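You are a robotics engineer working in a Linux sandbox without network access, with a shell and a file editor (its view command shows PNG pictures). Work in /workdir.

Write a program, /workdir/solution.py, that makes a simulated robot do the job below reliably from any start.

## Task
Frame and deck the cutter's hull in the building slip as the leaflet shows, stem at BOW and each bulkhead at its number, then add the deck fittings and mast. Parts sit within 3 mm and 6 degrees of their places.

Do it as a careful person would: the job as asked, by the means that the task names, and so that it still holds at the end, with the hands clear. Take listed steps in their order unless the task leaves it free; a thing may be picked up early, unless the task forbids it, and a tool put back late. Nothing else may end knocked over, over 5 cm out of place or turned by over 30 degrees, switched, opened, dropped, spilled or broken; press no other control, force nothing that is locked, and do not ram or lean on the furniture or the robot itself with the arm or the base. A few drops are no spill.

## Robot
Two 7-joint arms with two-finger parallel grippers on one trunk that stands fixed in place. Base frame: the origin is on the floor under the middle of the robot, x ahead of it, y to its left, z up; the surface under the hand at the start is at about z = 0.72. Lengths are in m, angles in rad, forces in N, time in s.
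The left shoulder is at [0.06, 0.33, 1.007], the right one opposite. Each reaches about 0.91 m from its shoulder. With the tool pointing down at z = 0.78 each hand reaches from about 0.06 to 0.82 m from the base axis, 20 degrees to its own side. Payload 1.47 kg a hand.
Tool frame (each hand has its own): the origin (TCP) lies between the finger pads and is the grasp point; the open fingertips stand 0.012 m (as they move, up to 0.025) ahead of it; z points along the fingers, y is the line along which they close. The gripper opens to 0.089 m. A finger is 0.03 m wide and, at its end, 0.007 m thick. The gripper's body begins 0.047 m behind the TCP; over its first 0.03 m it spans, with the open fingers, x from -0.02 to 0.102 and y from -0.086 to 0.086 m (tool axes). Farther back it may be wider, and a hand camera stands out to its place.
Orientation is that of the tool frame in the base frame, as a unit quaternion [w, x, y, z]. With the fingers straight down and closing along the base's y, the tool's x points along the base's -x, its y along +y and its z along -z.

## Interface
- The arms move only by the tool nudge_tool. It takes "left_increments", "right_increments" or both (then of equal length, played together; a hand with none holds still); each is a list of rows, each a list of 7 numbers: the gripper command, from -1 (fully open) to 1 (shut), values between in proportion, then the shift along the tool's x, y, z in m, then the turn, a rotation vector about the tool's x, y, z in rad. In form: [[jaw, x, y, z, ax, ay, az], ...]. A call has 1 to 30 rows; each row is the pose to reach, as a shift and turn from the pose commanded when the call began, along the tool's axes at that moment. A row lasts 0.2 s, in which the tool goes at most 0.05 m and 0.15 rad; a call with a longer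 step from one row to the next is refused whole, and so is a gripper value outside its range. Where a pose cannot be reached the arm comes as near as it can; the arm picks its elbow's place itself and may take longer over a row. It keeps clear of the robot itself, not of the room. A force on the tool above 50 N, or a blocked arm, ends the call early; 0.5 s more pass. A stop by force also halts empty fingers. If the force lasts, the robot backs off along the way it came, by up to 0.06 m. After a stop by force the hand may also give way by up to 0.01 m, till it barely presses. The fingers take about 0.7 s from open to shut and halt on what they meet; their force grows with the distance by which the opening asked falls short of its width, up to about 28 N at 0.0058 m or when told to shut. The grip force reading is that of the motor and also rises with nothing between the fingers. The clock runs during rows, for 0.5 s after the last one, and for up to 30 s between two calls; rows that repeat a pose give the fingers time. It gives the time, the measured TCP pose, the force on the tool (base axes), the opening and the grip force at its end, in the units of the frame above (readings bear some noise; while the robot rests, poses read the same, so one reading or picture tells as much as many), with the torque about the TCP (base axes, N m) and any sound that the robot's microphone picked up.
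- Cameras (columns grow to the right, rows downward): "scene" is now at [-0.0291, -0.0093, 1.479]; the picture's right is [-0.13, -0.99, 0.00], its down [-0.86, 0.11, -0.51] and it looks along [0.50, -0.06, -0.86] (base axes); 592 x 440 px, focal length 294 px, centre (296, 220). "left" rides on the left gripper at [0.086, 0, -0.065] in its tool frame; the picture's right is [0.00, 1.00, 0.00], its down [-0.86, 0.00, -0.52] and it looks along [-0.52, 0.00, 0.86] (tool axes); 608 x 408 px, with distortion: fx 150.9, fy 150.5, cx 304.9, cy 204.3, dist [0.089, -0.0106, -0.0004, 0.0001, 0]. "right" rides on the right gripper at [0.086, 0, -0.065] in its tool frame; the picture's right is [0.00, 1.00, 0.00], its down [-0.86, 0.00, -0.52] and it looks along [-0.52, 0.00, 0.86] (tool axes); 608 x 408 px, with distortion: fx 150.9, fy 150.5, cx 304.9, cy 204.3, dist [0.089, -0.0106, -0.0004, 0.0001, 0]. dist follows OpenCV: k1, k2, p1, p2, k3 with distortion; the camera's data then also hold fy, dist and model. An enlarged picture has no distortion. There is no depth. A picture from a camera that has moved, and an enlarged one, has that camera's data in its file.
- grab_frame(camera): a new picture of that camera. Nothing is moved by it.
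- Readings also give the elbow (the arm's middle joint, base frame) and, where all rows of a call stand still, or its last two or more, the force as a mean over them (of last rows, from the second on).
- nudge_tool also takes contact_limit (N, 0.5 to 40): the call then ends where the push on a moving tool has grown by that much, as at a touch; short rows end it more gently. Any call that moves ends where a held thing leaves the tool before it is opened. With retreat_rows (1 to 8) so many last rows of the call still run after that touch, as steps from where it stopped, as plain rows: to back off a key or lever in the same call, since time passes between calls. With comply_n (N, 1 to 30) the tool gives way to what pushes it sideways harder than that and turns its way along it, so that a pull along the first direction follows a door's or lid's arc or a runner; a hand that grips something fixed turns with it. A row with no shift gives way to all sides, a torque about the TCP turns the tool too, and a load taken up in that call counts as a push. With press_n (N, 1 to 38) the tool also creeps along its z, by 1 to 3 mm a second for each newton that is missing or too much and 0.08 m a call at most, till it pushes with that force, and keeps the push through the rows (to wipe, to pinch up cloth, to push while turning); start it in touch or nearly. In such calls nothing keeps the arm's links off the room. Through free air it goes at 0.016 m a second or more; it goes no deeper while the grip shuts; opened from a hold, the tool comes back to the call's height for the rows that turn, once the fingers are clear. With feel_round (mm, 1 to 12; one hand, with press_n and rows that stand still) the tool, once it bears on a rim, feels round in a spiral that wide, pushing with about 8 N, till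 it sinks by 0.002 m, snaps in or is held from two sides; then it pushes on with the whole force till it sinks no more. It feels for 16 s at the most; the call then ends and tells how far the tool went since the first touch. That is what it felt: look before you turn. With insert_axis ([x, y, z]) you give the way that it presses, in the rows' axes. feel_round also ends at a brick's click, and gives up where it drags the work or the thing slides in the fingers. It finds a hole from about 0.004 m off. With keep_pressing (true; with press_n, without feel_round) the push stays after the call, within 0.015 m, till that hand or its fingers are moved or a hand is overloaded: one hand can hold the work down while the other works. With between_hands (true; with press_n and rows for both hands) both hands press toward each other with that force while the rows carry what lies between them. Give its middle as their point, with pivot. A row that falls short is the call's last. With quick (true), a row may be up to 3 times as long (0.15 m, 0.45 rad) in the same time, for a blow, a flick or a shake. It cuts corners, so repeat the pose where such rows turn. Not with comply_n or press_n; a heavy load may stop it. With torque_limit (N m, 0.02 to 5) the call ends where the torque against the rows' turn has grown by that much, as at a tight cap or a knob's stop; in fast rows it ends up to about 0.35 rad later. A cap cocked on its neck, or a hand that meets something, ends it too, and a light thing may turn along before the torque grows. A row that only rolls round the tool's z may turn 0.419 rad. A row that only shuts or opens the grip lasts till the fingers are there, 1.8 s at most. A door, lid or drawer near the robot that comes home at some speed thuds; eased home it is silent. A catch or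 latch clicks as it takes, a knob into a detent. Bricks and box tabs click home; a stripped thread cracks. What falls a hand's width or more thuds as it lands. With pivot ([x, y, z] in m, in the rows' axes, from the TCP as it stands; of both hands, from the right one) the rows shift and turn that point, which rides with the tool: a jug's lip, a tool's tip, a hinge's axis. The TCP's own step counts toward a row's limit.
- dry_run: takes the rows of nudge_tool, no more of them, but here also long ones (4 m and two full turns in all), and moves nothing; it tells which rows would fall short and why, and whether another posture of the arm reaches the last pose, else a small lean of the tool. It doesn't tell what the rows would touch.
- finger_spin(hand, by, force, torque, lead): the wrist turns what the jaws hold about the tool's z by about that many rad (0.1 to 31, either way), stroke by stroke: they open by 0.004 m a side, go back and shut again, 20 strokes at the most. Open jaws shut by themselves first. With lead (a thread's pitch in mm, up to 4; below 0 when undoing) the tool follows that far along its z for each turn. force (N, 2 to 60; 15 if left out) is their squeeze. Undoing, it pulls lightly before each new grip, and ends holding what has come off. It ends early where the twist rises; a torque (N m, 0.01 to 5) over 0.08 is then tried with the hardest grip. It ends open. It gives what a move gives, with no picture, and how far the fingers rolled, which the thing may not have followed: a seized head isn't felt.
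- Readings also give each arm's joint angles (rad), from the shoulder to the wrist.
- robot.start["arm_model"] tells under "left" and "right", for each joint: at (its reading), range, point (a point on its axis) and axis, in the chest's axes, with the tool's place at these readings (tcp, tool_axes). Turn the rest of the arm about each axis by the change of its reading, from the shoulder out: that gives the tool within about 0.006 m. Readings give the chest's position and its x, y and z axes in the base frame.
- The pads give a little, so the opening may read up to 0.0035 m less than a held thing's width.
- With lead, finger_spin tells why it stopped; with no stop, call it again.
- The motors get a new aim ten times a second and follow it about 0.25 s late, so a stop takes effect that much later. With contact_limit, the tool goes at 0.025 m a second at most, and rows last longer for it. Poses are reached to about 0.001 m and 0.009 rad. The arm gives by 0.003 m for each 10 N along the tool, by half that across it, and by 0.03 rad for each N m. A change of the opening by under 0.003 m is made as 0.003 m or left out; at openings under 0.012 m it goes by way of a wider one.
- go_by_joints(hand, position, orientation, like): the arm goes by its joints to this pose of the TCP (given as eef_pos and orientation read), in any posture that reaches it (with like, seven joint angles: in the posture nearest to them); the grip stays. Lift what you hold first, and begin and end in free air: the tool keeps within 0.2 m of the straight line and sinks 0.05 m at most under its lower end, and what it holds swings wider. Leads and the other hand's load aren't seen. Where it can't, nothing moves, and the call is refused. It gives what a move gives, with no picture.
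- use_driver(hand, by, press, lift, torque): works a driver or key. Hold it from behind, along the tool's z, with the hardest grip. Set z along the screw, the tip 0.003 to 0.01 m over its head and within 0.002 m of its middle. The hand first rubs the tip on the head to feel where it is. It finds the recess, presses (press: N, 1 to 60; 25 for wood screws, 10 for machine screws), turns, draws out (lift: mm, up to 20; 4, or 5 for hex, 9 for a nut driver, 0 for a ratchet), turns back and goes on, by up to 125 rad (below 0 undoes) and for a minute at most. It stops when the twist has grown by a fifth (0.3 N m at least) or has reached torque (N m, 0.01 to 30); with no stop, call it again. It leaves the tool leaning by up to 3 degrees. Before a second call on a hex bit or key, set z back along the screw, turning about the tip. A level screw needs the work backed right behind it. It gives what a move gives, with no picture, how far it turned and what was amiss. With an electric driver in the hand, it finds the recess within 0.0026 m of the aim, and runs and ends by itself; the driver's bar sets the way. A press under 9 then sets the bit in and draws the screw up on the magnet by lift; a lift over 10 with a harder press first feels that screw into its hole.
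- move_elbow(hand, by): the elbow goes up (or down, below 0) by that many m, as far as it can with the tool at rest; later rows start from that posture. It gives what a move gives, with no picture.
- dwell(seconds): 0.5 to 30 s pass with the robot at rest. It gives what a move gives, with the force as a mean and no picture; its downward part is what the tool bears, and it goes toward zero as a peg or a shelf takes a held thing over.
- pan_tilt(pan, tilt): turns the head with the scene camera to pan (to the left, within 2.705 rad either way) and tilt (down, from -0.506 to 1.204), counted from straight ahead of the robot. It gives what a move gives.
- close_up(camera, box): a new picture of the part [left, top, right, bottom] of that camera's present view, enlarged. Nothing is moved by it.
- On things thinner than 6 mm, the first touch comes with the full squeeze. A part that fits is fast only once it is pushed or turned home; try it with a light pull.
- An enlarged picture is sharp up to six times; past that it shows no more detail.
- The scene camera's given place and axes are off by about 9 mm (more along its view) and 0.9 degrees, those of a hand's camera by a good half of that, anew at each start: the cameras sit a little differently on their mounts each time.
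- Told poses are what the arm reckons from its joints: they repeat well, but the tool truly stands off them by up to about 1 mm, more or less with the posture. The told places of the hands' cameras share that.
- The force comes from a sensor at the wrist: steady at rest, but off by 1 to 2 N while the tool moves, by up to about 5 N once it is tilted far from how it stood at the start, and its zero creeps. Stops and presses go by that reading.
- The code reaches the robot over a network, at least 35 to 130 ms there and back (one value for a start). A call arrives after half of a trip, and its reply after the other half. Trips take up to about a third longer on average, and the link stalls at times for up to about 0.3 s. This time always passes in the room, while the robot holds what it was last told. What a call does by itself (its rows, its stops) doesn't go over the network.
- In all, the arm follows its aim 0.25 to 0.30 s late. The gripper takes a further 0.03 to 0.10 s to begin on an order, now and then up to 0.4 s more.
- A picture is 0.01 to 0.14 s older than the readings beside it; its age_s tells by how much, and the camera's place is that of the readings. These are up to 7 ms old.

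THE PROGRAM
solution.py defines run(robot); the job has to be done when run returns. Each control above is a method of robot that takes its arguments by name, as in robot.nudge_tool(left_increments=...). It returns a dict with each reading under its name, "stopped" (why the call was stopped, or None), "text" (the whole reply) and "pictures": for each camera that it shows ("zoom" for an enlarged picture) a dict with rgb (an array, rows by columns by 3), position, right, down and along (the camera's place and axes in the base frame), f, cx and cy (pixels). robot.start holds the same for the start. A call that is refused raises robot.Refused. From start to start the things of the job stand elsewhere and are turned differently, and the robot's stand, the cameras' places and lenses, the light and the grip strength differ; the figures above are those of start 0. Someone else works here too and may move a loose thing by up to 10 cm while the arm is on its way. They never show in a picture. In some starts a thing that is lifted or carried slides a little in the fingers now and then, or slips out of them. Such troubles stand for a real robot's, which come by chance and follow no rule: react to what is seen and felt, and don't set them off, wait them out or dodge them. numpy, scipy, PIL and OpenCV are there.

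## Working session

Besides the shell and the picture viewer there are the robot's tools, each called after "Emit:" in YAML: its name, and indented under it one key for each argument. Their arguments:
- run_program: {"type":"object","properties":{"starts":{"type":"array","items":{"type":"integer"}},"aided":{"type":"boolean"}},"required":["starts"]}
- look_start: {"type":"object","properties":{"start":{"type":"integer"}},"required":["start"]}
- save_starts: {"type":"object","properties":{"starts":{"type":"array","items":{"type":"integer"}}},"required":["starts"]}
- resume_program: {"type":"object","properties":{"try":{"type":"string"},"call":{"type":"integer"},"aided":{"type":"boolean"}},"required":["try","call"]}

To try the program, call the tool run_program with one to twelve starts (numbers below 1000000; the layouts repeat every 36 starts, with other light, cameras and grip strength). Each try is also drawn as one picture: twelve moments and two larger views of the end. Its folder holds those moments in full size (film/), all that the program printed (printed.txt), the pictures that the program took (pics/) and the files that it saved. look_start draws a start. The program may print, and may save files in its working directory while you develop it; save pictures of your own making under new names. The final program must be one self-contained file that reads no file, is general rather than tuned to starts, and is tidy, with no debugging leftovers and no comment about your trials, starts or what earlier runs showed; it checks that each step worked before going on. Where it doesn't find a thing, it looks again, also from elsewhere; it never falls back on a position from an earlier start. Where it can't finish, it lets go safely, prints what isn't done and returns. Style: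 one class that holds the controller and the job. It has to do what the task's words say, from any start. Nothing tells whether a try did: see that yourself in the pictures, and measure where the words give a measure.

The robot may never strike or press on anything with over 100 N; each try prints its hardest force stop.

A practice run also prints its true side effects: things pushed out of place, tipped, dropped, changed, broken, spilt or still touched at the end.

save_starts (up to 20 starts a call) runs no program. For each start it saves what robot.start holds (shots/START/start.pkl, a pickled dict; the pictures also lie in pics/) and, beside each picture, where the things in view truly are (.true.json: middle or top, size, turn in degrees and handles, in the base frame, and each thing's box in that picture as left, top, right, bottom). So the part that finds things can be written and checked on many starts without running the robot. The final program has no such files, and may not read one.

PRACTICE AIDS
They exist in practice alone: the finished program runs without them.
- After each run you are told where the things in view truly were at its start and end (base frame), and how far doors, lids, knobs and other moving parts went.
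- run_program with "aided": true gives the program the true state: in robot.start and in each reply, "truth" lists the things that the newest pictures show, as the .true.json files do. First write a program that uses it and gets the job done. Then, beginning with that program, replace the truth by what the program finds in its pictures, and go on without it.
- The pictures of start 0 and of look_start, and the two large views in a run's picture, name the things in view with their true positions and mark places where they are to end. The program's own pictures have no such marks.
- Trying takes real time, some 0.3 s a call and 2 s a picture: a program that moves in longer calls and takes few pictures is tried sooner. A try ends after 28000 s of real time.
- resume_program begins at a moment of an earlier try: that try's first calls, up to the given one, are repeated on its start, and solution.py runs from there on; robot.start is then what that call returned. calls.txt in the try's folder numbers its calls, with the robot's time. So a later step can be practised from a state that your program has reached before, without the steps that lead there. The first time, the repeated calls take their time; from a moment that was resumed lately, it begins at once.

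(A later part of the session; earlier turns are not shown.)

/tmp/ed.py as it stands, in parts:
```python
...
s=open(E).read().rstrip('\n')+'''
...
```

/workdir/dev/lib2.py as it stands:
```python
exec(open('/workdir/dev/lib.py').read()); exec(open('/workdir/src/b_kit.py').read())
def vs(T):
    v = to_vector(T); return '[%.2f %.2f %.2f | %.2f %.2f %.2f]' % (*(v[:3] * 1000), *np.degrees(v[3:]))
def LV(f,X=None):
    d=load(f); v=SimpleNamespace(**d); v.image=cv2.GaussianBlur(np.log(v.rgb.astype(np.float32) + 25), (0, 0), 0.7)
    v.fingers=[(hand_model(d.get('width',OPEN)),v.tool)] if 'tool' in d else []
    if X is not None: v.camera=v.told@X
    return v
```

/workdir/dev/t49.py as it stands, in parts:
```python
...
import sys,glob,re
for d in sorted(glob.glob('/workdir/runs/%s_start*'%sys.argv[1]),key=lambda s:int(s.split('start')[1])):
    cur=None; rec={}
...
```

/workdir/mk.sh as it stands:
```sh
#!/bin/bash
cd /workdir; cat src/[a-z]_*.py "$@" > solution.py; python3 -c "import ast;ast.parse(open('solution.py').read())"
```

View /workdir/runs/028_start57/film.png

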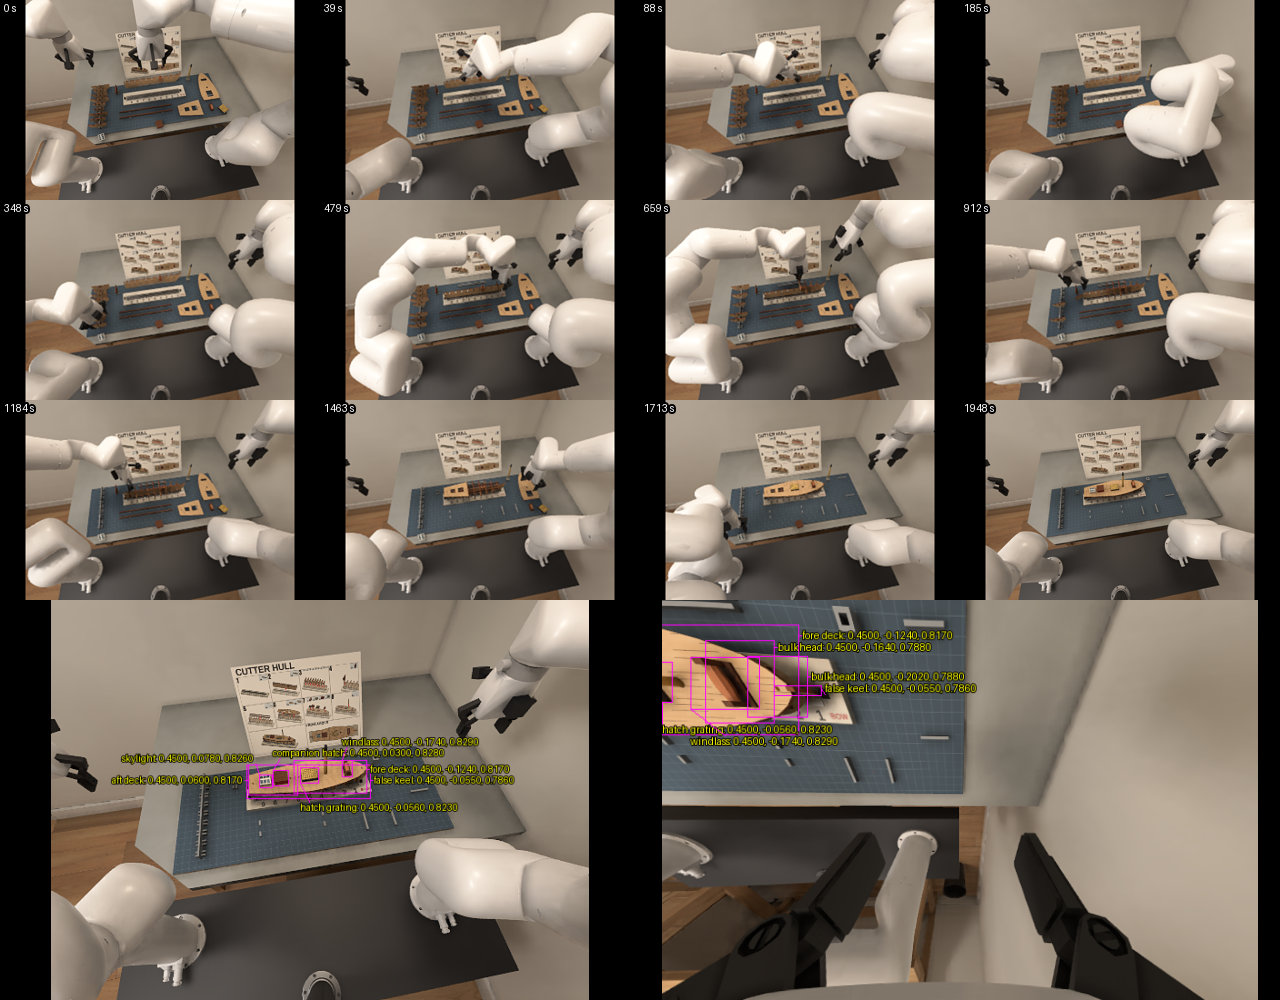

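```bash
cd /workdir && cat > dev/t55.py <<'EOF'
# t55.py RUN : last scene picture of each start, cropped to the hull
import sys,glob,cv2,numpy as np,re
T=[]
for d in sorted(glob.glob('/workdir/runs/%s_start*'%sys.argv[1]),key=lambda s:int(s.split('start')[1])):
    im=cv2.imread(sorted(glob.glob(d+'/film/*.png'))[-1]); h,w=im.shape[:2]
    c=cv2.resize(im[int(.2*h):int(.68*h),int(.2*w):int(.85*w)],(500,275),interpolation=cv2.INTER_CUBIC); cv2.putText(c,d.split('start')[1],(5,20),0,.7,(0,255,255),2); T.append(c)
T+=[0*T[0]]*(-len(T)%3)
cv2.imwrite('/workdir/pics/m.png',np.vstack([np.hstack(T[i:i+3]) for i in range(0,len(T),3)]))
EOF
python3 dev/t55.py 028; for s in 58 64; do echo == $s; awk '/===== keel/{f=1} /===== bulkhead 1/{f=0} f' runs/028_start$s/log.txt | cut -c1-190; done
```

```text
== 58
 139  321.2 ===== keel [ 1.5  0.6 -1.1  2.1  0.7  0.9  0.7] [-1.8 -1.1  0.9  2.3  0.8  1.7 -1.2]
 144  358.8 PLAN keel right [10.00 -0.00 66.63 | 0.00 180.00 0.00] leans 0 0 cpu 0.3
 150  369.6    fit keel v[37, 38] d [-0.07 0.47 -0.48 | 0.39 -0.14 0.24] sh 0.90/0.88 n 866 sd 0.07 0.14 0.08 0.13 0.08 0.04
 153  375.3    creep left 0.42 F [ 0.6  0.2 -0.2] w 24.8
 154  376.7    seized keel right w 4.8 F [0.4 0.  0. ]
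 155  379.1    creep left 0.99 F [ 0.6 -0.1 -1.3] w 4.8
 160  383.9    cannot reach left [367.68 -50.68 983.32 | -18.43 154.03 4.09] ease 0.138 left hand would fall short: row 7, 8, 9, 10, 11 (row 7: the arm would meet the other arm; short by 0.0
 161  383.9    cannot reach left [400.12 -6.84 983.32 | 1.83 154.99 -0.41] ease 0.117 left hand would fall short: row 8, 9, 10, 11 (row 8: the arm would meet the other arm; short by 0.022 m 
 162  383.9    cannot reach left [343.42 -32.46 1017.52 | 40.27 150.31 -8.93] ease 0.043 left hand would fall short: row 9, 10, 11, 12, 13 (row 9: the arm would meet the other arm; short by 
 163  383.9    cannot reach left [320.16 -37.95 1017.52 | -18.43 154.03 4.09] ease 0.125 left hand would fall short: row 6, 7, 8, 9, 10, 11 (row 6: the arm would meet the other arm; short by
 164  383.9    cannot reach left [357.51 17.76 1017.52 | 1.83 154.99 -0.41] ease 0.122 left hand would fall short: row 8, 9, 10, 11 (row 8: the arm would meet the other arm; short by 0.039 m
 169  393.5    base slip v[39] d [-0.45 -0.42 -0.17 | 0.87 -0.07 0.22] sh 0.91/0.93 n 118 sd 0.25 0.09 0.37 0.52 0.20 0.06
 170  393.5    base slip v[40] d [0.02 0.49 -0.64 | -0.18 0.06 -0.13] sh 0.87/0.88 n 533 sd 0.11 0.22 0.30 0.15 0.08 0.06
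 170  393.5    fit keel v[39, 40] d [0.29 -0.17 0.08 | -0.18 -0.17 0.18] sh 0.92/0.82 n 760 sd 0.08 0.19 0.10 0.17 0.05 0.03
 170  393.5    fit keel v[39, 40] d [0.30 -0.17 0.08 | -0.18 -0.17 0.18] sh 0.92/0.82 n 759 sd 0.08 0.19 0.10 0.17 0.05 0.03
 173  398.8    base slip v[41] d [-0.31 0.33 -0.01 | -1.65 -0.15 0.06] sh 0.94/0.92 n 156 sd 0.22 0.08 0.33 0.31 0.20 0.06
 174  398.8    base slip v[42] d [0.30 -0.06 -0.78 | 0.22 0.24 -0.15] sh 0.83/0.83 n 460 sd 0.10 0.22 0.29 0.17 0.08 0.06
 174  398.8    fit keel v[41, 42] d [-0.80 -0.02 0.76 | -0.12 0.02 0.14] sh 0.86/0.68 n 718 sd 0.09 0.18 0.10 0.15 0.05 0.03
 174  398.8    fit keel v[41, 42] d [-0.84 -0.05 0.78 | -0.13 0.02 0.14] sh 0.86/0.70 n 722 sd 0.09 0.18 0.10 0.15 0.05 0.03
 179  408.4    STOP right stopped in row 13 (right hand): the force on the tool changed by as much as F [ 0.8  0.3 -0.3] w 0.0048
 179  408.4    creep left 3.90 F [ 0.8  0.3 -0.3] w 4.8
 181  411.0    STOP right stopped in row 4 (right hand): the force on the tool changed by as much as  F [ 1.2  0.1 -0.3] w 0.0052
 181  411.0    creep left 3.93 F [ 1.2  0.1 -0.3] w 5.2
 198  437.8    base slip v[43, 44] d [-0.55 -0.22 -0.46 | -0.14 -0.07 0.20] sh 0.87/0.83 n 767 sd 0.19 0.07 0.17 0.33 0.10 0.03
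 198  437.8    fit keel v[43, 44] d [1.03 -0.16 3.58 | 0.25 -0.91 -0.05] sh 0.86/0.68 n 1152 sd 0.09 0.27 0.16 0.24 0.09 0.03
 198  437.8 CHECK keel False [0.47 -0.37 3.12 | 0.11 -0.97 0.15]
 198  437.8 ===== keel [-0.4 -0.5 -0.   2.3 -0.   1.3 -0.4] [-1.7 -1.1  1.4  1.8  1.1  1.6 -1.9]
 207  452.8 BOARD [0.00 0.00 0.00 | 0.00 0.00 0.00] v47 cpu 2
 211  459.4 PLAN keel right [-35.00 -0.00 66.63 | 0.00 180.00 0.00] leans 1 0 cpu 0.3
 217  470.4    fit keel v[48, 49] d [-0.22 -0.10 0.32 | -0.05 -0.13 0.02] sh 0.94/0.94 n 724 sd 0.06 0.21 0.10 0.18 0.06 0.03
 220  475.8    creep left 0.59 F [ 0.4  0.1 -0.4] w 25.6
 221  477.2    seized keel right w 4.8 F [ 0.6 -0.1 -0.3]
 222  479.6    creep left 0.36 F [ 0.6 -0.2 -1.2] w 4.8
 225  481.8    cannot reach left [367.66 -6.02 982.88 | -18.43 154.03 4.09] ease 0.144 left hand would fall short: row 7, 8, 9, 10 (row 7: the arm would meet the other arm; short by 0.069 m 
 226  481.8    cannot reach left [400.10 37.82 982.88 | 1.83 154.99 -0.41] ease 0.108 left hand would fall short: row 8, 9, 10, 11 (row 8: the arm would meet the other arm; short by 0.015 m 
 227  481.8    cannot reach left [343.40 12.20 1017.08 | 40.27 150.31 -8.93] ease 0.031 left hand would fall short: row 9, 10, 11, 12, 13 (row 9: the arm would meet the other arm; short by 0
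 228  481.8    cannot reach left [320.14 6.72 1017.08 | -18.43 154.03 4.09] ease 0.130 left hand would fall short: row 7, 8, 9, 10 (row 7: the arm would meet the other arm; short by 0.059 m 
 229  481.8    cannot reach left [357.49 62.42 1017.08 | 1.83 154.99 -0.41] ease 0.112 left hand would fall short: row 9, 10, 11 (row 9: the arm would meet the other arm; short by 0.005 m an
 230  481.8    cannot reach left [286.58 45.00 1062.68 | 40.27 150.31 -8.93] ease 0.043 left hand would fall short: row 10, 11, 12, 13 (row 10: the arm would meet the other arm; short by 0.0
 231  481.8    cannot reach left [256.77 23.70 1062.68 | -18.43 154.03 4.09] ease 0.105 left hand would fall short: row 8, 9, 10 (row 8: the arm would meet the other arm; short by 0.064 m an
 232  481.8    cannot reach left [371.30 0.30 982.88 | 95.09 127.00 -21.08] ease 0.066 left hand would fall short: row 5, 6, 7, 8 (row 5: the arm would meet the other arm; short by 0.024 m a
 233  481.8    base slip v[50] d [-0.51 -0.31 0.09 | 1.52 -0.06 0.06] sh 0.92/0.94 n 180 sd 0.16 0.13 0.48 0.48 0.21 0.06
 233  481.8    fit keel v[50] d [-0.28 -1.90 -0.48 | -1.79 0.29 0.31] sh 0.89/0.87 n 188 sd 0.32 0.21 0.27 0.16 0.23 0.05
 233  481.8    fit keel v[50] d [18.79 1.36 12.68 | 1.96 -8.91 -0.45] sh 0.65/0.75 n 179 sd 0.20 0.37 0.34 0.27 0.20 0.05
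 236  486.2    base slip v[51] d [-0.11 -0.31 -0.29 | 0.63 -0.13 0.13] sh 0.96/0.95 n 130 sd 0.14 0.11 0.38 0.29 0.19 0.06
 236  486.2    fit keel v[51] d [0.18 -0.27 0.24 | -0.11 -0.15 -0.07] sh 0.82/0.81 n 193 sd 0.33 0.21 0.27 0.17 0.24 0.05
 236  486.2    fit keel v[51] d [9.08 -2.31 18.16 | -0.10 -8.74 -1.06] sh 0.79/0.78 n 187 sd 0.21 0.20 0.25 0.14 0.18 0.05
 239  491.5    STOP right stopped in row 9 (right hand): the force on the tool changed by as much as  F [ 1.   0.  -0.2] w 0.0048
 239  491.5    creep left 12.35 F [ 1.   0.  -0.2] w 4.8
 241  495.1    STOP right stopped in row 8 (right hand): the force on the tool changed by as much as  F [ 0.9  0.1 -0.3] w 0.0048
 241  495.1    creep left 3.08 F [ 0.9  0.1 -0.3] w 4.8
 243  497.5    creep left 0.73 F [ 0.4 -0.4  0.1] w 4.8
 253  511.0    base slip v[52, 53] d [-0.65 -0.16 -0.37 | 0.16 0.02 0.14] sh 0.87/0.85 n 833 sd 0.14 0.07 0.18 0.33 0.09 0.03
 253  511.0    fit keel v[52, 53] d [0.20 0.13 0.15 | -0.20 0.03 -0.01] sh 0.93/0.89 n 1104 sd 0.09 0.23 0.15 0.21 0.10 0.03
 253  511.0 CHECK keel True [0.00 0.00 0.00 | 0.00 0.00 0.00]
== 64
 155  358.2 ===== keel [ 0.6 -0.7 -0.7  2.3 -0.5  1.5  0. ] [-0.8 -0.8  1.3  2.6  1.   1.  -1.9]
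 157  358.2 PLAN keel right [10.00 -0.00 66.63 | 0.00 180.00 0.00] leans 0 0 cpu 0.2
 165  392.1    fit keel v[40, 41] d [0.34 0.13 -0.29 | 0.15 -0.16 0.15] sh 0.93/0.92 n 964 sd 0.07 0.15 0.08 0.13 0.07 0.04
 168  398.2    creep left 0.41 F [ 0.8  0.1 -0.1] w 24.8
 169  399.6    seized keel right w 5.3 F [0.9 0.3 0.1]
 170  401.9    creep left 0.43 F [ 0.4  0.4 -0.7] w 5.0
 173  404.8    cannot reach left [367.21 -101.09 982.26 | -18.43 154.03 4.09] ease 0.133 left hand would fall short: row 8, 9, 10, 11 (row 8: the arm would meet the other arm; short by 0.086
 174  404.8    cannot reach left [399.65 -57.25 982.26 | 1.83 154.99 -0.41] ease 0.126 left hand would fall short: row 9, 10, 11 (row 9: the arm would meet the other arm; short by 0.023 m an
 175  404.8    cannot reach left [342.95 -82.87 1016.46 | 40.27 150.31 -8.93] ease 0.053 left hand would fall short: row 10, 11, 12, 13 (row 10: the arm would meet the other arm; short by 0.
 176  404.8    cannot reach left [319.69 -88.35 1016.46 | -18.43 154.03 4.09] ease 0.120 left hand would fall short: row 8, 9, 10, 11 (row 8: the arm would meet the other arm; short by 0.074
 177  404.8    cannot reach left [357.04 -32.65 1016.46 | 1.83 154.99 -0.41] ease 0.131 left hand would fall short: row 9, 10, 11 (row 9: the arm would meet the other arm; short by 0.031 m a
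 182  414.4    base slip v[42] d [-0.25 -0.07 0.92 | -0.07 0.08 0.06] sh 0.95/0.94 n 164 sd 0.22 0.09 0.35 0.60 0.18 0.06
 183  414.4    base slip v[43] d [0.39 -0.28 -1.21 | 0.23 0.00 -0.12] sh 0.84/0.83 n 552 sd 0.10 0.24 0.31 0.15 0.09 0.07
 183  414.4    fit keel v[42, 43] d [-0.77 0.24 0.81 | 0.18 0.29 0.36] sh 0.88/0.87 n 811 sd 0.09 0.21 0.08 0.18 0.04 0.03
 183  414.4    fit keel v[42, 43] d [-0.78 0.23 0.82 | 0.16 0.29 0.36] sh 0.88/0.87 n 811 sd 0.09 0.21 0.08 0.18 0.04 0.03
 186  419.4    base slip v[44] d [-0.02 0.15 -0.05 | -0.63 -0.19 -0.02] sh 0.88/0.86 n 144 sd 0.17 0.08 0.29 0.32 0.18 0.06
 187  419.4    base slip v[45] d [0.49 -0.43 -1.18 | 0.35 0.18 -0.10] sh 0.84/0.83 n 522 sd 0.09 0.23 0.29 0.16 0.08 0.07
 187  419.4    fit keel v[44, 45] d [0.08 -0.16 0.16 | -0.12 -0.16 -0.04] sh 0.85/0.83 n 780 sd 0.09 0.20 0.09 0.17 0.05 0.03
 187  419.4    fit keel v[44, 45] d [0.07 -0.17 0.16 | -0.13 -0.16 -0.04] sh 0.85/0.82 n 780 sd 0.09 0.20 0.09 0.17 0.05 0.03
 192  428.8    STOP right stopped in row 13 (right hand): the force on the tool changed by as much as F [0.9 1.1 0. ] w 0.0053
 192  428.8    creep left 3.32 F [0.9 1.1 0. ] w 5.3
 194  431.3    STOP right stopped in row 3 (right hand): the force on the tool changed by as much as  F [ 0.8  0.7 -0.1] w 0.0053
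 194  431.3    creep left 3.94 F [ 0.8  0.7 -0.1] w 5.3
 208  454.5    base slip v[46, 47] d [-0.35 -0.09 0.29 | -0.43 -0.07 0.09] sh 0.89/0.86 n 759 sd 0.19 0.07 0.17 0.33 0.09 0.04
 208  454.5    fit keel v[46, 47] d [1.35 -0.28 3.71 | 0.42 -0.96 -0.09] sh 0.89/0.85 n 1149 sd 0.09 0.27 0.15 0.24 0.08 0.03
 208  454.5 CHECK keel False [0.99 -0.34 4.00 | -0.01 -1.03 0.01]
 208  454.5 ===== keel [ 0.5 -0.7 -0.7  2.3 -0.5  1.4  0. ] [-1.7 -0.7  1.6  1.9  0.7  1.3 -1.8]
 217  470.3 BOARD [0.00 0.00 0.00 | 0.00 0.00 0.00] v50 cpu 2
 222  477.3 PLAN keel right [-35.00 -0.00 66.63 | 0.00 180.00 0.00] leans 1 0 cpu 0.3
 228  488.0    fit keel v[51, 52] d [0.01 0.59 0.07 | 0.43 -0.05 0.04] sh 0.93/0.93 n 863 sd 0.06 0.22 0.10 0.19 0.06 0.03
 232  495.0    creep left 0.79 F [0.6 0.4 0.1] w 24.8
 233  496.4    seized keel right w 5.3 F [-0.3  0.5  0. ]
 234  498.8    creep left 0.78 F [ 0.6  0.4 -0.7] w 5.0
 238  501.9    cannot reach left [367.13 -55.93 982.02 | -18.43 154.03 4.09] ease 0.138 left hand would fall short: row 8, 9, 10, 11 (row 8: the arm would meet the other arm; short by 0.077 
 239  501.9    cannot reach left [399.56 -12.09 982.02 | 1.83 154.99 -0.41] ease 0.119 left hand would fall short: row 9, 10, 11 (row 9: the arm would meet the other arm; short by 0.016 m an
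 240  501.9    cannot reach left [342.86 -37.71 1016.22 | 40.27 150.31 -8.93] ease 0.044 left hand would fall short: row 9, 10, 11, 12, 13 (row 9: the arm would meet the other arm; short by 
 241  501.9    cannot reach left [319.60 -43.20 1016.22 | -18.43 154.03 4.09] ease 0.124 left hand would fall short: row 8, 9, 10, 11 (row 8: the arm would meet the other arm; short by 0.087
 242  501.9    cannot reach left [356.96 12.51 1016.22 | 1.83 154.99 -0.41] ease 0.123 left hand would fall short: row 9, 10, 11 (row 9: the arm would meet the other arm; short by 0.03 m and
 249  513.5    base slip v[53] d [-0.13 -0.13 1.17 | 0.15 -0.19 0.09] sh 0.91/0.93 n 186 sd 0.13 0.14 0.41 0.57 0.18 0.06
 250  513.5    base slip v[54] d [0.13 0.24 -1.56 | 0.17 0.14 -0.19] sh 0.84/0.84 n 548 sd 0.19 0.28 0.36 0.15 0.09 0.07
 250  513.5    fit keel v[53, 54] d [-0.53 -0.18 0.82 | -0.56 -0.03 0.31] sh 0.90/0.88 n 787 sd 0.08 0.20 0.08 0.18 0.04 0.03
 250  513.5    fit keel v[53, 54] d [-0.54 -0.19 0.83 | -0.56 -0.03 0.31] sh 0.89/0.87 n 788 sd 0.08 0.20 0.08 0.18 0.04 0.03
 253  518.7    base slip v[55] d [0.01 -0.22 -0.47 | 0.31 0.11 -0.09] sh 0.90/0.87 n 176 sd 0.11 0.12 0.27 0.35 0.14 0.06
 254  518.7    base slip v[56] d [0.29 0.63 -1.47 | -0.16 -0.00 -0.16] sh 0.80/0.79 n 530 sd 0.17 0.26 0.35 0.16 0.08 0.07
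 254  518.7    fit keel v[55, 56] d [0.70 -0.12 -0.45 | 0.08 -0.09 -0.12] sh 0.90/0.86 n 787 sd 0.07 0.18 0.08 0.16 0.04 0.02
 254  518.7    fit keel v[55, 56] d [0.70 -0.12 -0.45 | 0.08 -0.09 -0.12] sh 0.90/0.86 n 787 sd 0.07 0.18 0.08 0.16 0.04 0.02
 259  527.9    creep left 0.68 F [ 0.7  0.5 -0.7] w 5.3
 275  553.2    base slip v[57, 58] d [-0.11 -0.10 0.44 | -0.30 0.01 0.06] sh 0.91/0.87 n 798 sd 0.13 0.07 0.18 0.31 0.08 0.03
 275  553.2    fit keel v[57, 58] d [-0.21 -0.17 0.34 | 0.20 -0.05 0.04] sh 0.89/0.79 n 1158 sd 0.08 0.25 0.15 0.23 0.09 0.03
 275  553.2 CHECK keel True [0.00 0.00 0.00 | 0.00 0.00 0.00]
```

View /workdir/pics/m.png

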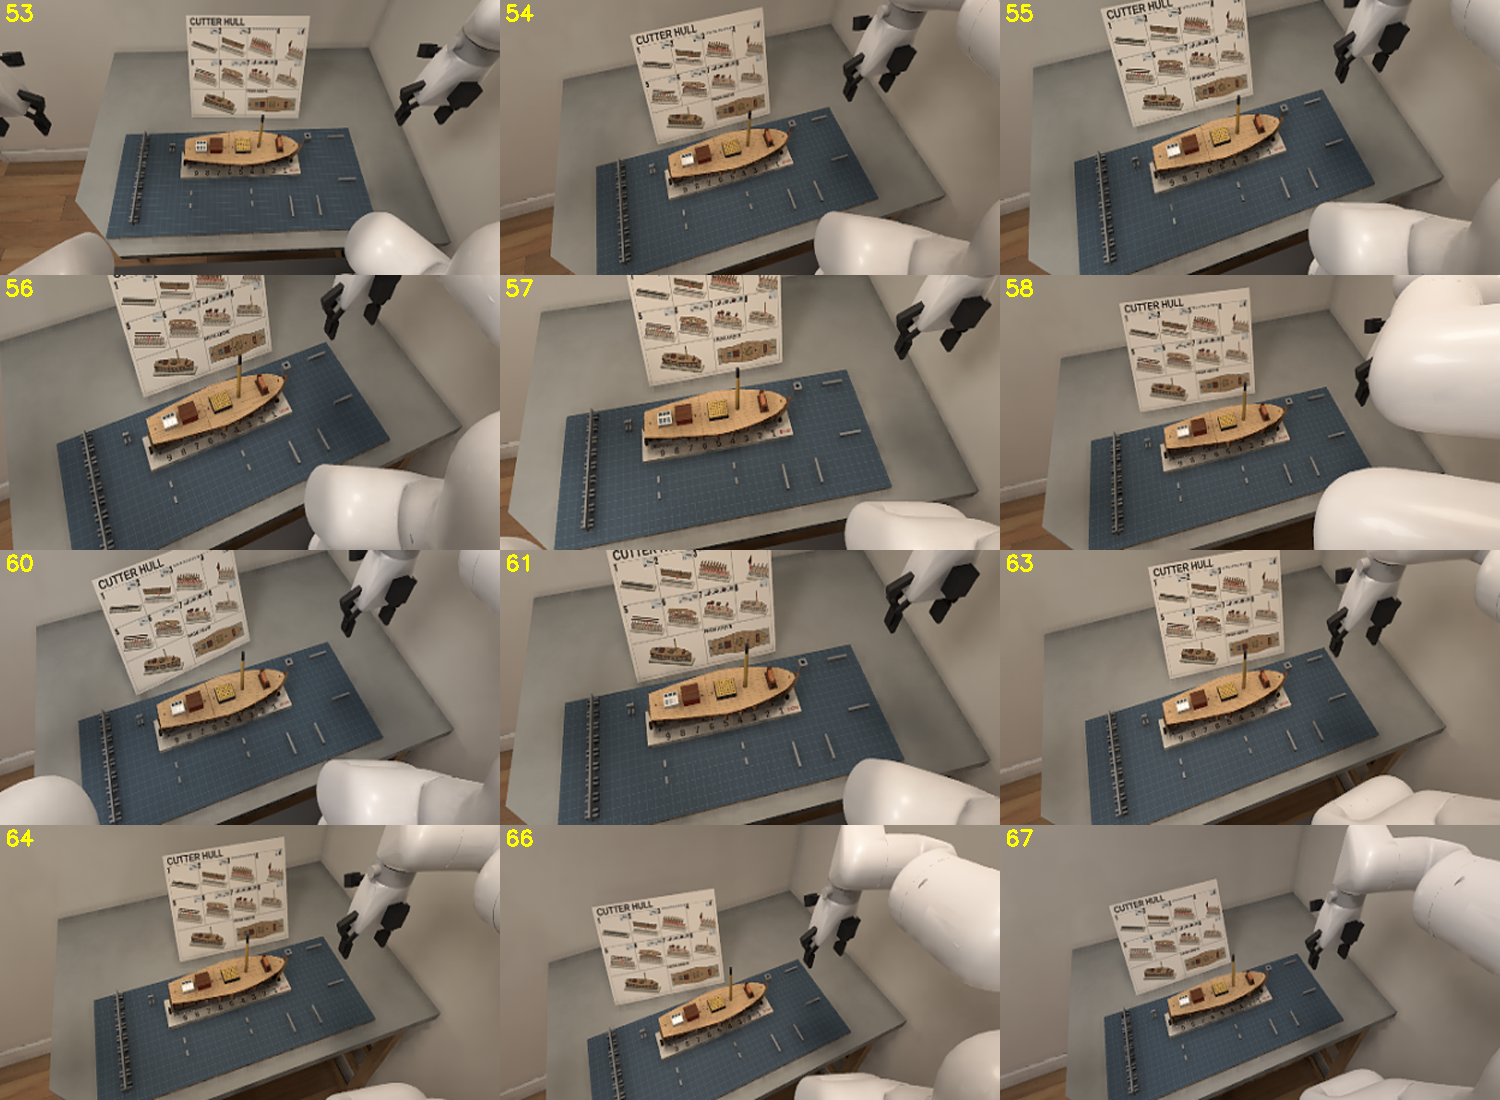

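```bash
cd /workdir; awk '/===== bulkhead 7/{f=1} /===== bulkhead 8/{f=0} f' runs/028_start57/log.txt | grep -E "=====|PLAN|MEET|fit|make_out|CHECK|!!" | cut -c1-150 | head -30; sed -n 1,30p dev/show.py
```

```text
 424  821.0 ===== bulkhead 7 [-0.1  0.5  1.   1.9 -0.5  1.   1. ] [-1.  -0.6  0.4  2.3  0.2  1.4 -0.7]
 426  821.0 PLAN bulkhead 7 left [-0.00 26.00 4.63 | 127.28 127.28 0.00] leans 1 0 cpu 0.5
 432  831.3    fit bulkhead 7 v[93, 94] d [-0.16 0.46 0.31 | -0.06 -0.70 -0.17] sh 0.87/0.87 n 528 sd 0.03 0.03 0.05 0.07 0.06 0.04
 438  844.2 !! Setback: the bulkhead 7 slipped from the fingers.
 438  844.2 ===== bulkhead 7 [-0.7 -0.1  0.9  2.2  0.1  0.9  1.2] [-1.  -0.6  0.4  2.3  0.2  1.4 -0.7]
 465  890.2 make_out bulkhead 7 v[98, 99, 100] [464.34 156.03 745.40 | 159.27 9.91 24.00] tilt 155 sh 0.93/0.92 n 730 col 0.86 cpu 8
 477  918.0 make_out bulkhead 7 v[101, 102, 103] [464.45 156.29 745.23 | -9.71 160.72 -26.43] tilt 155 sh 0.92/0.88 n 890 col 0.89 cpu 9
 477  918.0    fit bulkhead 7 v[101, 102, 103] d [0.00 0.00 0.00 | -0.01 -0.00 0.00] sh 0.92/0.89 n 890 sd 0.05 0.05 0.06 0.10 0.08 0.06
 482  935.2 PLAN bulkhead 7 left [-0.00 6.68 -48.67 | -23.51 -23.51 -87.75] right [-0.00 -26.00 4.63 | 127.28 127.28 0.00] leans 18 0 cpu 0.7
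 490  948.0    fit bulkhead 7 v[104, 105] d [-0.12 0.18 0.30 | -0.04 -0.19 0.00] sh 0.93/0.76 n 418 sd 0.04 0.03 0.04 0.06 0.05 0.04
 500  965.8 MEET [351.97 -34.99 895.87 | -17.68 -99.57 129.35] leans 75 75
 506  976.3    fit bulkhead 7 v[106, 107] d [-0.81 -0.12 -0.60 | -0.67 -0.51 0.80] sh 0.80/0.58 n 343 sd 0.04 0.08 0.10 0.22 0.08 0.04
 506  976.3    fit bulkhead 7 v[106, 107] d [-0.82 -0.12 -0.61 | -0.67 -0.53 0.81] sh 0.80/0.58 n 342 sd 0.04 0.08 0.10 0.21 0.08 0.04
 506  976.3    fit bulkhead 7 v[106, 107] d [-0.82 -0.12 -0.61 | -0.67 -0.53 0.81] sh 0.81/0.58 n 343 sd 0.04 0.08 0.10 0.21 0.08 0.04
 524 1011.0    fit bulkhead 7 v[108, 109] d [-0.04 0.21 1.12 | 0.74 0.08 0.20] sh 0.94/0.93 n 419 sd 0.04 0.05 0.05 0.10 0.08 0.07
 524 1011.0    fit bulkhead 7 v[108, 109] d [-0.04 0.21 1.13 | 0.74 0.08 0.20] sh 0.94/0.93 n 419 sd 0.04 0.05 0.05 0.11 0.08 0.07
 528 1015.1    fit bulkhead 7 v[110, 111] d [-0.03 -0.09 -0.18 | -0.04 0.01 0.00] sh 0.96/0.95 n 416 sd 0.04 0.04 0.05 0.10 0.08 0.07
 528 1015.1    fit bulkhead 7 v[110, 111] d [-0.03 -0.09 -0.19 | -0.03 0.01 0.01] sh 0.96/0.95 n 416 sd 0.04 0.04 0.05 0.10 0.08 0.07
 545 1046.3    fit bulkhead 7 v[112, 113] d [-0.31 0.14 0.09 | 0.20 -0.10 0.09] sh 0.95/0.91 n 548 sd 0.03 0.03 0.06 0.09 0.06 0.04
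 545 1046.3 CHECK bulkhead 7 True [0.00 0.00 0.00 | 0.00 0.00 0.00]
# show.py rundir cols n1 n2 ... : views with the fits made on them
exec(open('/workdir/dev/lib2.py').read())
def view_of(d,n):
    x=load(f'{d}/v{int(n):03d}.pkl'); x['rgb']=cv2.imdecode(x['rgb'],1); v=SimpleNamespace(**x)
    v.image=cv2.GaussianBlur(np.log(v.rgb.astype(np.float32) + 25), (0, 0), 0.7); v.fingers=[(hand_model(a),b) for a,b in x.get('hands',[(v.width,v.tool)])]; v.masked=[]; v.n=int(n); return v
def fits_of(d):
    f=open(d+'/fits.pkl','rb'); L=[]
    while True:
        try: L.append(pickle.load(f))
        except EOFError: return L
SL=new_part("slip", slip_model(), (0, 0, 0), None, [], rest=16, entry=0, caught=0, twins=1); P={p.name:p for p in [SL,*sum(leaflet(SL),[])]}
if __name__=='__main__':
    d=glob.glob('/workdir/runs/'+sys.argv[1])[0]; F=fits_of(d); L=[]
    for n in sys.argv[3:]:
        raw=n.startswith('r'); n=int(n.lstrip('r')); v=view_of(d,n)
        last={f[0]:f[3] for f in F if n in f[1]} if not raw else {}
        im=draw(v,[(P[k].shape,T) for k,T in last.items()],[(P[k].shape,T) for k,T in v.poses.items() if T is not None and k not in last])
        cv2.putText(im,str(n),(4,16),0,.55,(0,255,255),1); L.append(im)
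    sheet(L,'m',int(sys.argv[2]))
```

```bash
cd /workdir && python3 dev/show.py 028_start57 3 r93 r94 r104 r106 r107 r109 r111 r112 r113
```

```text
(no output)
```

View /workdir/pics/m.png

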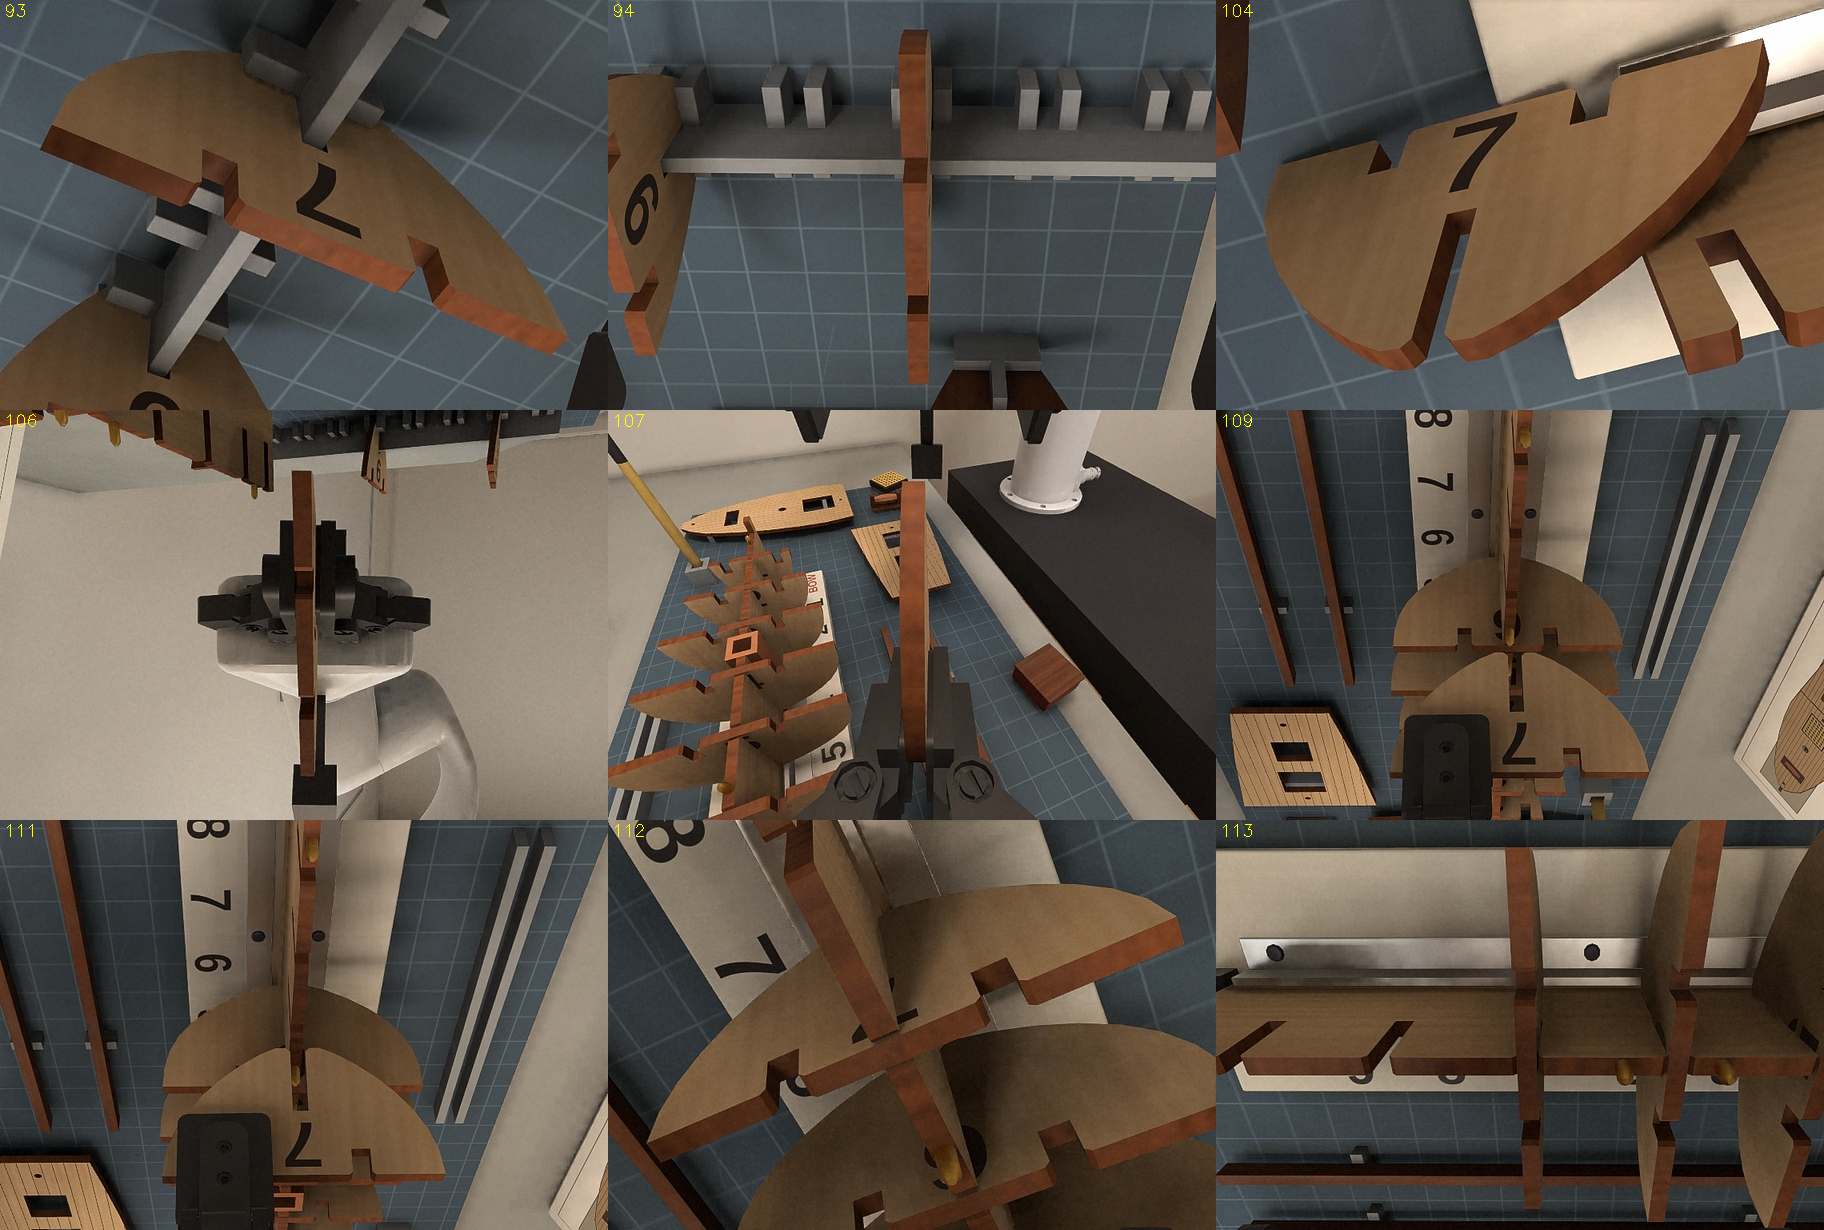

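```bash
cd /workdir && ./mk.sh dev/log.py dev/e11.py
```

```text
(no output)
```

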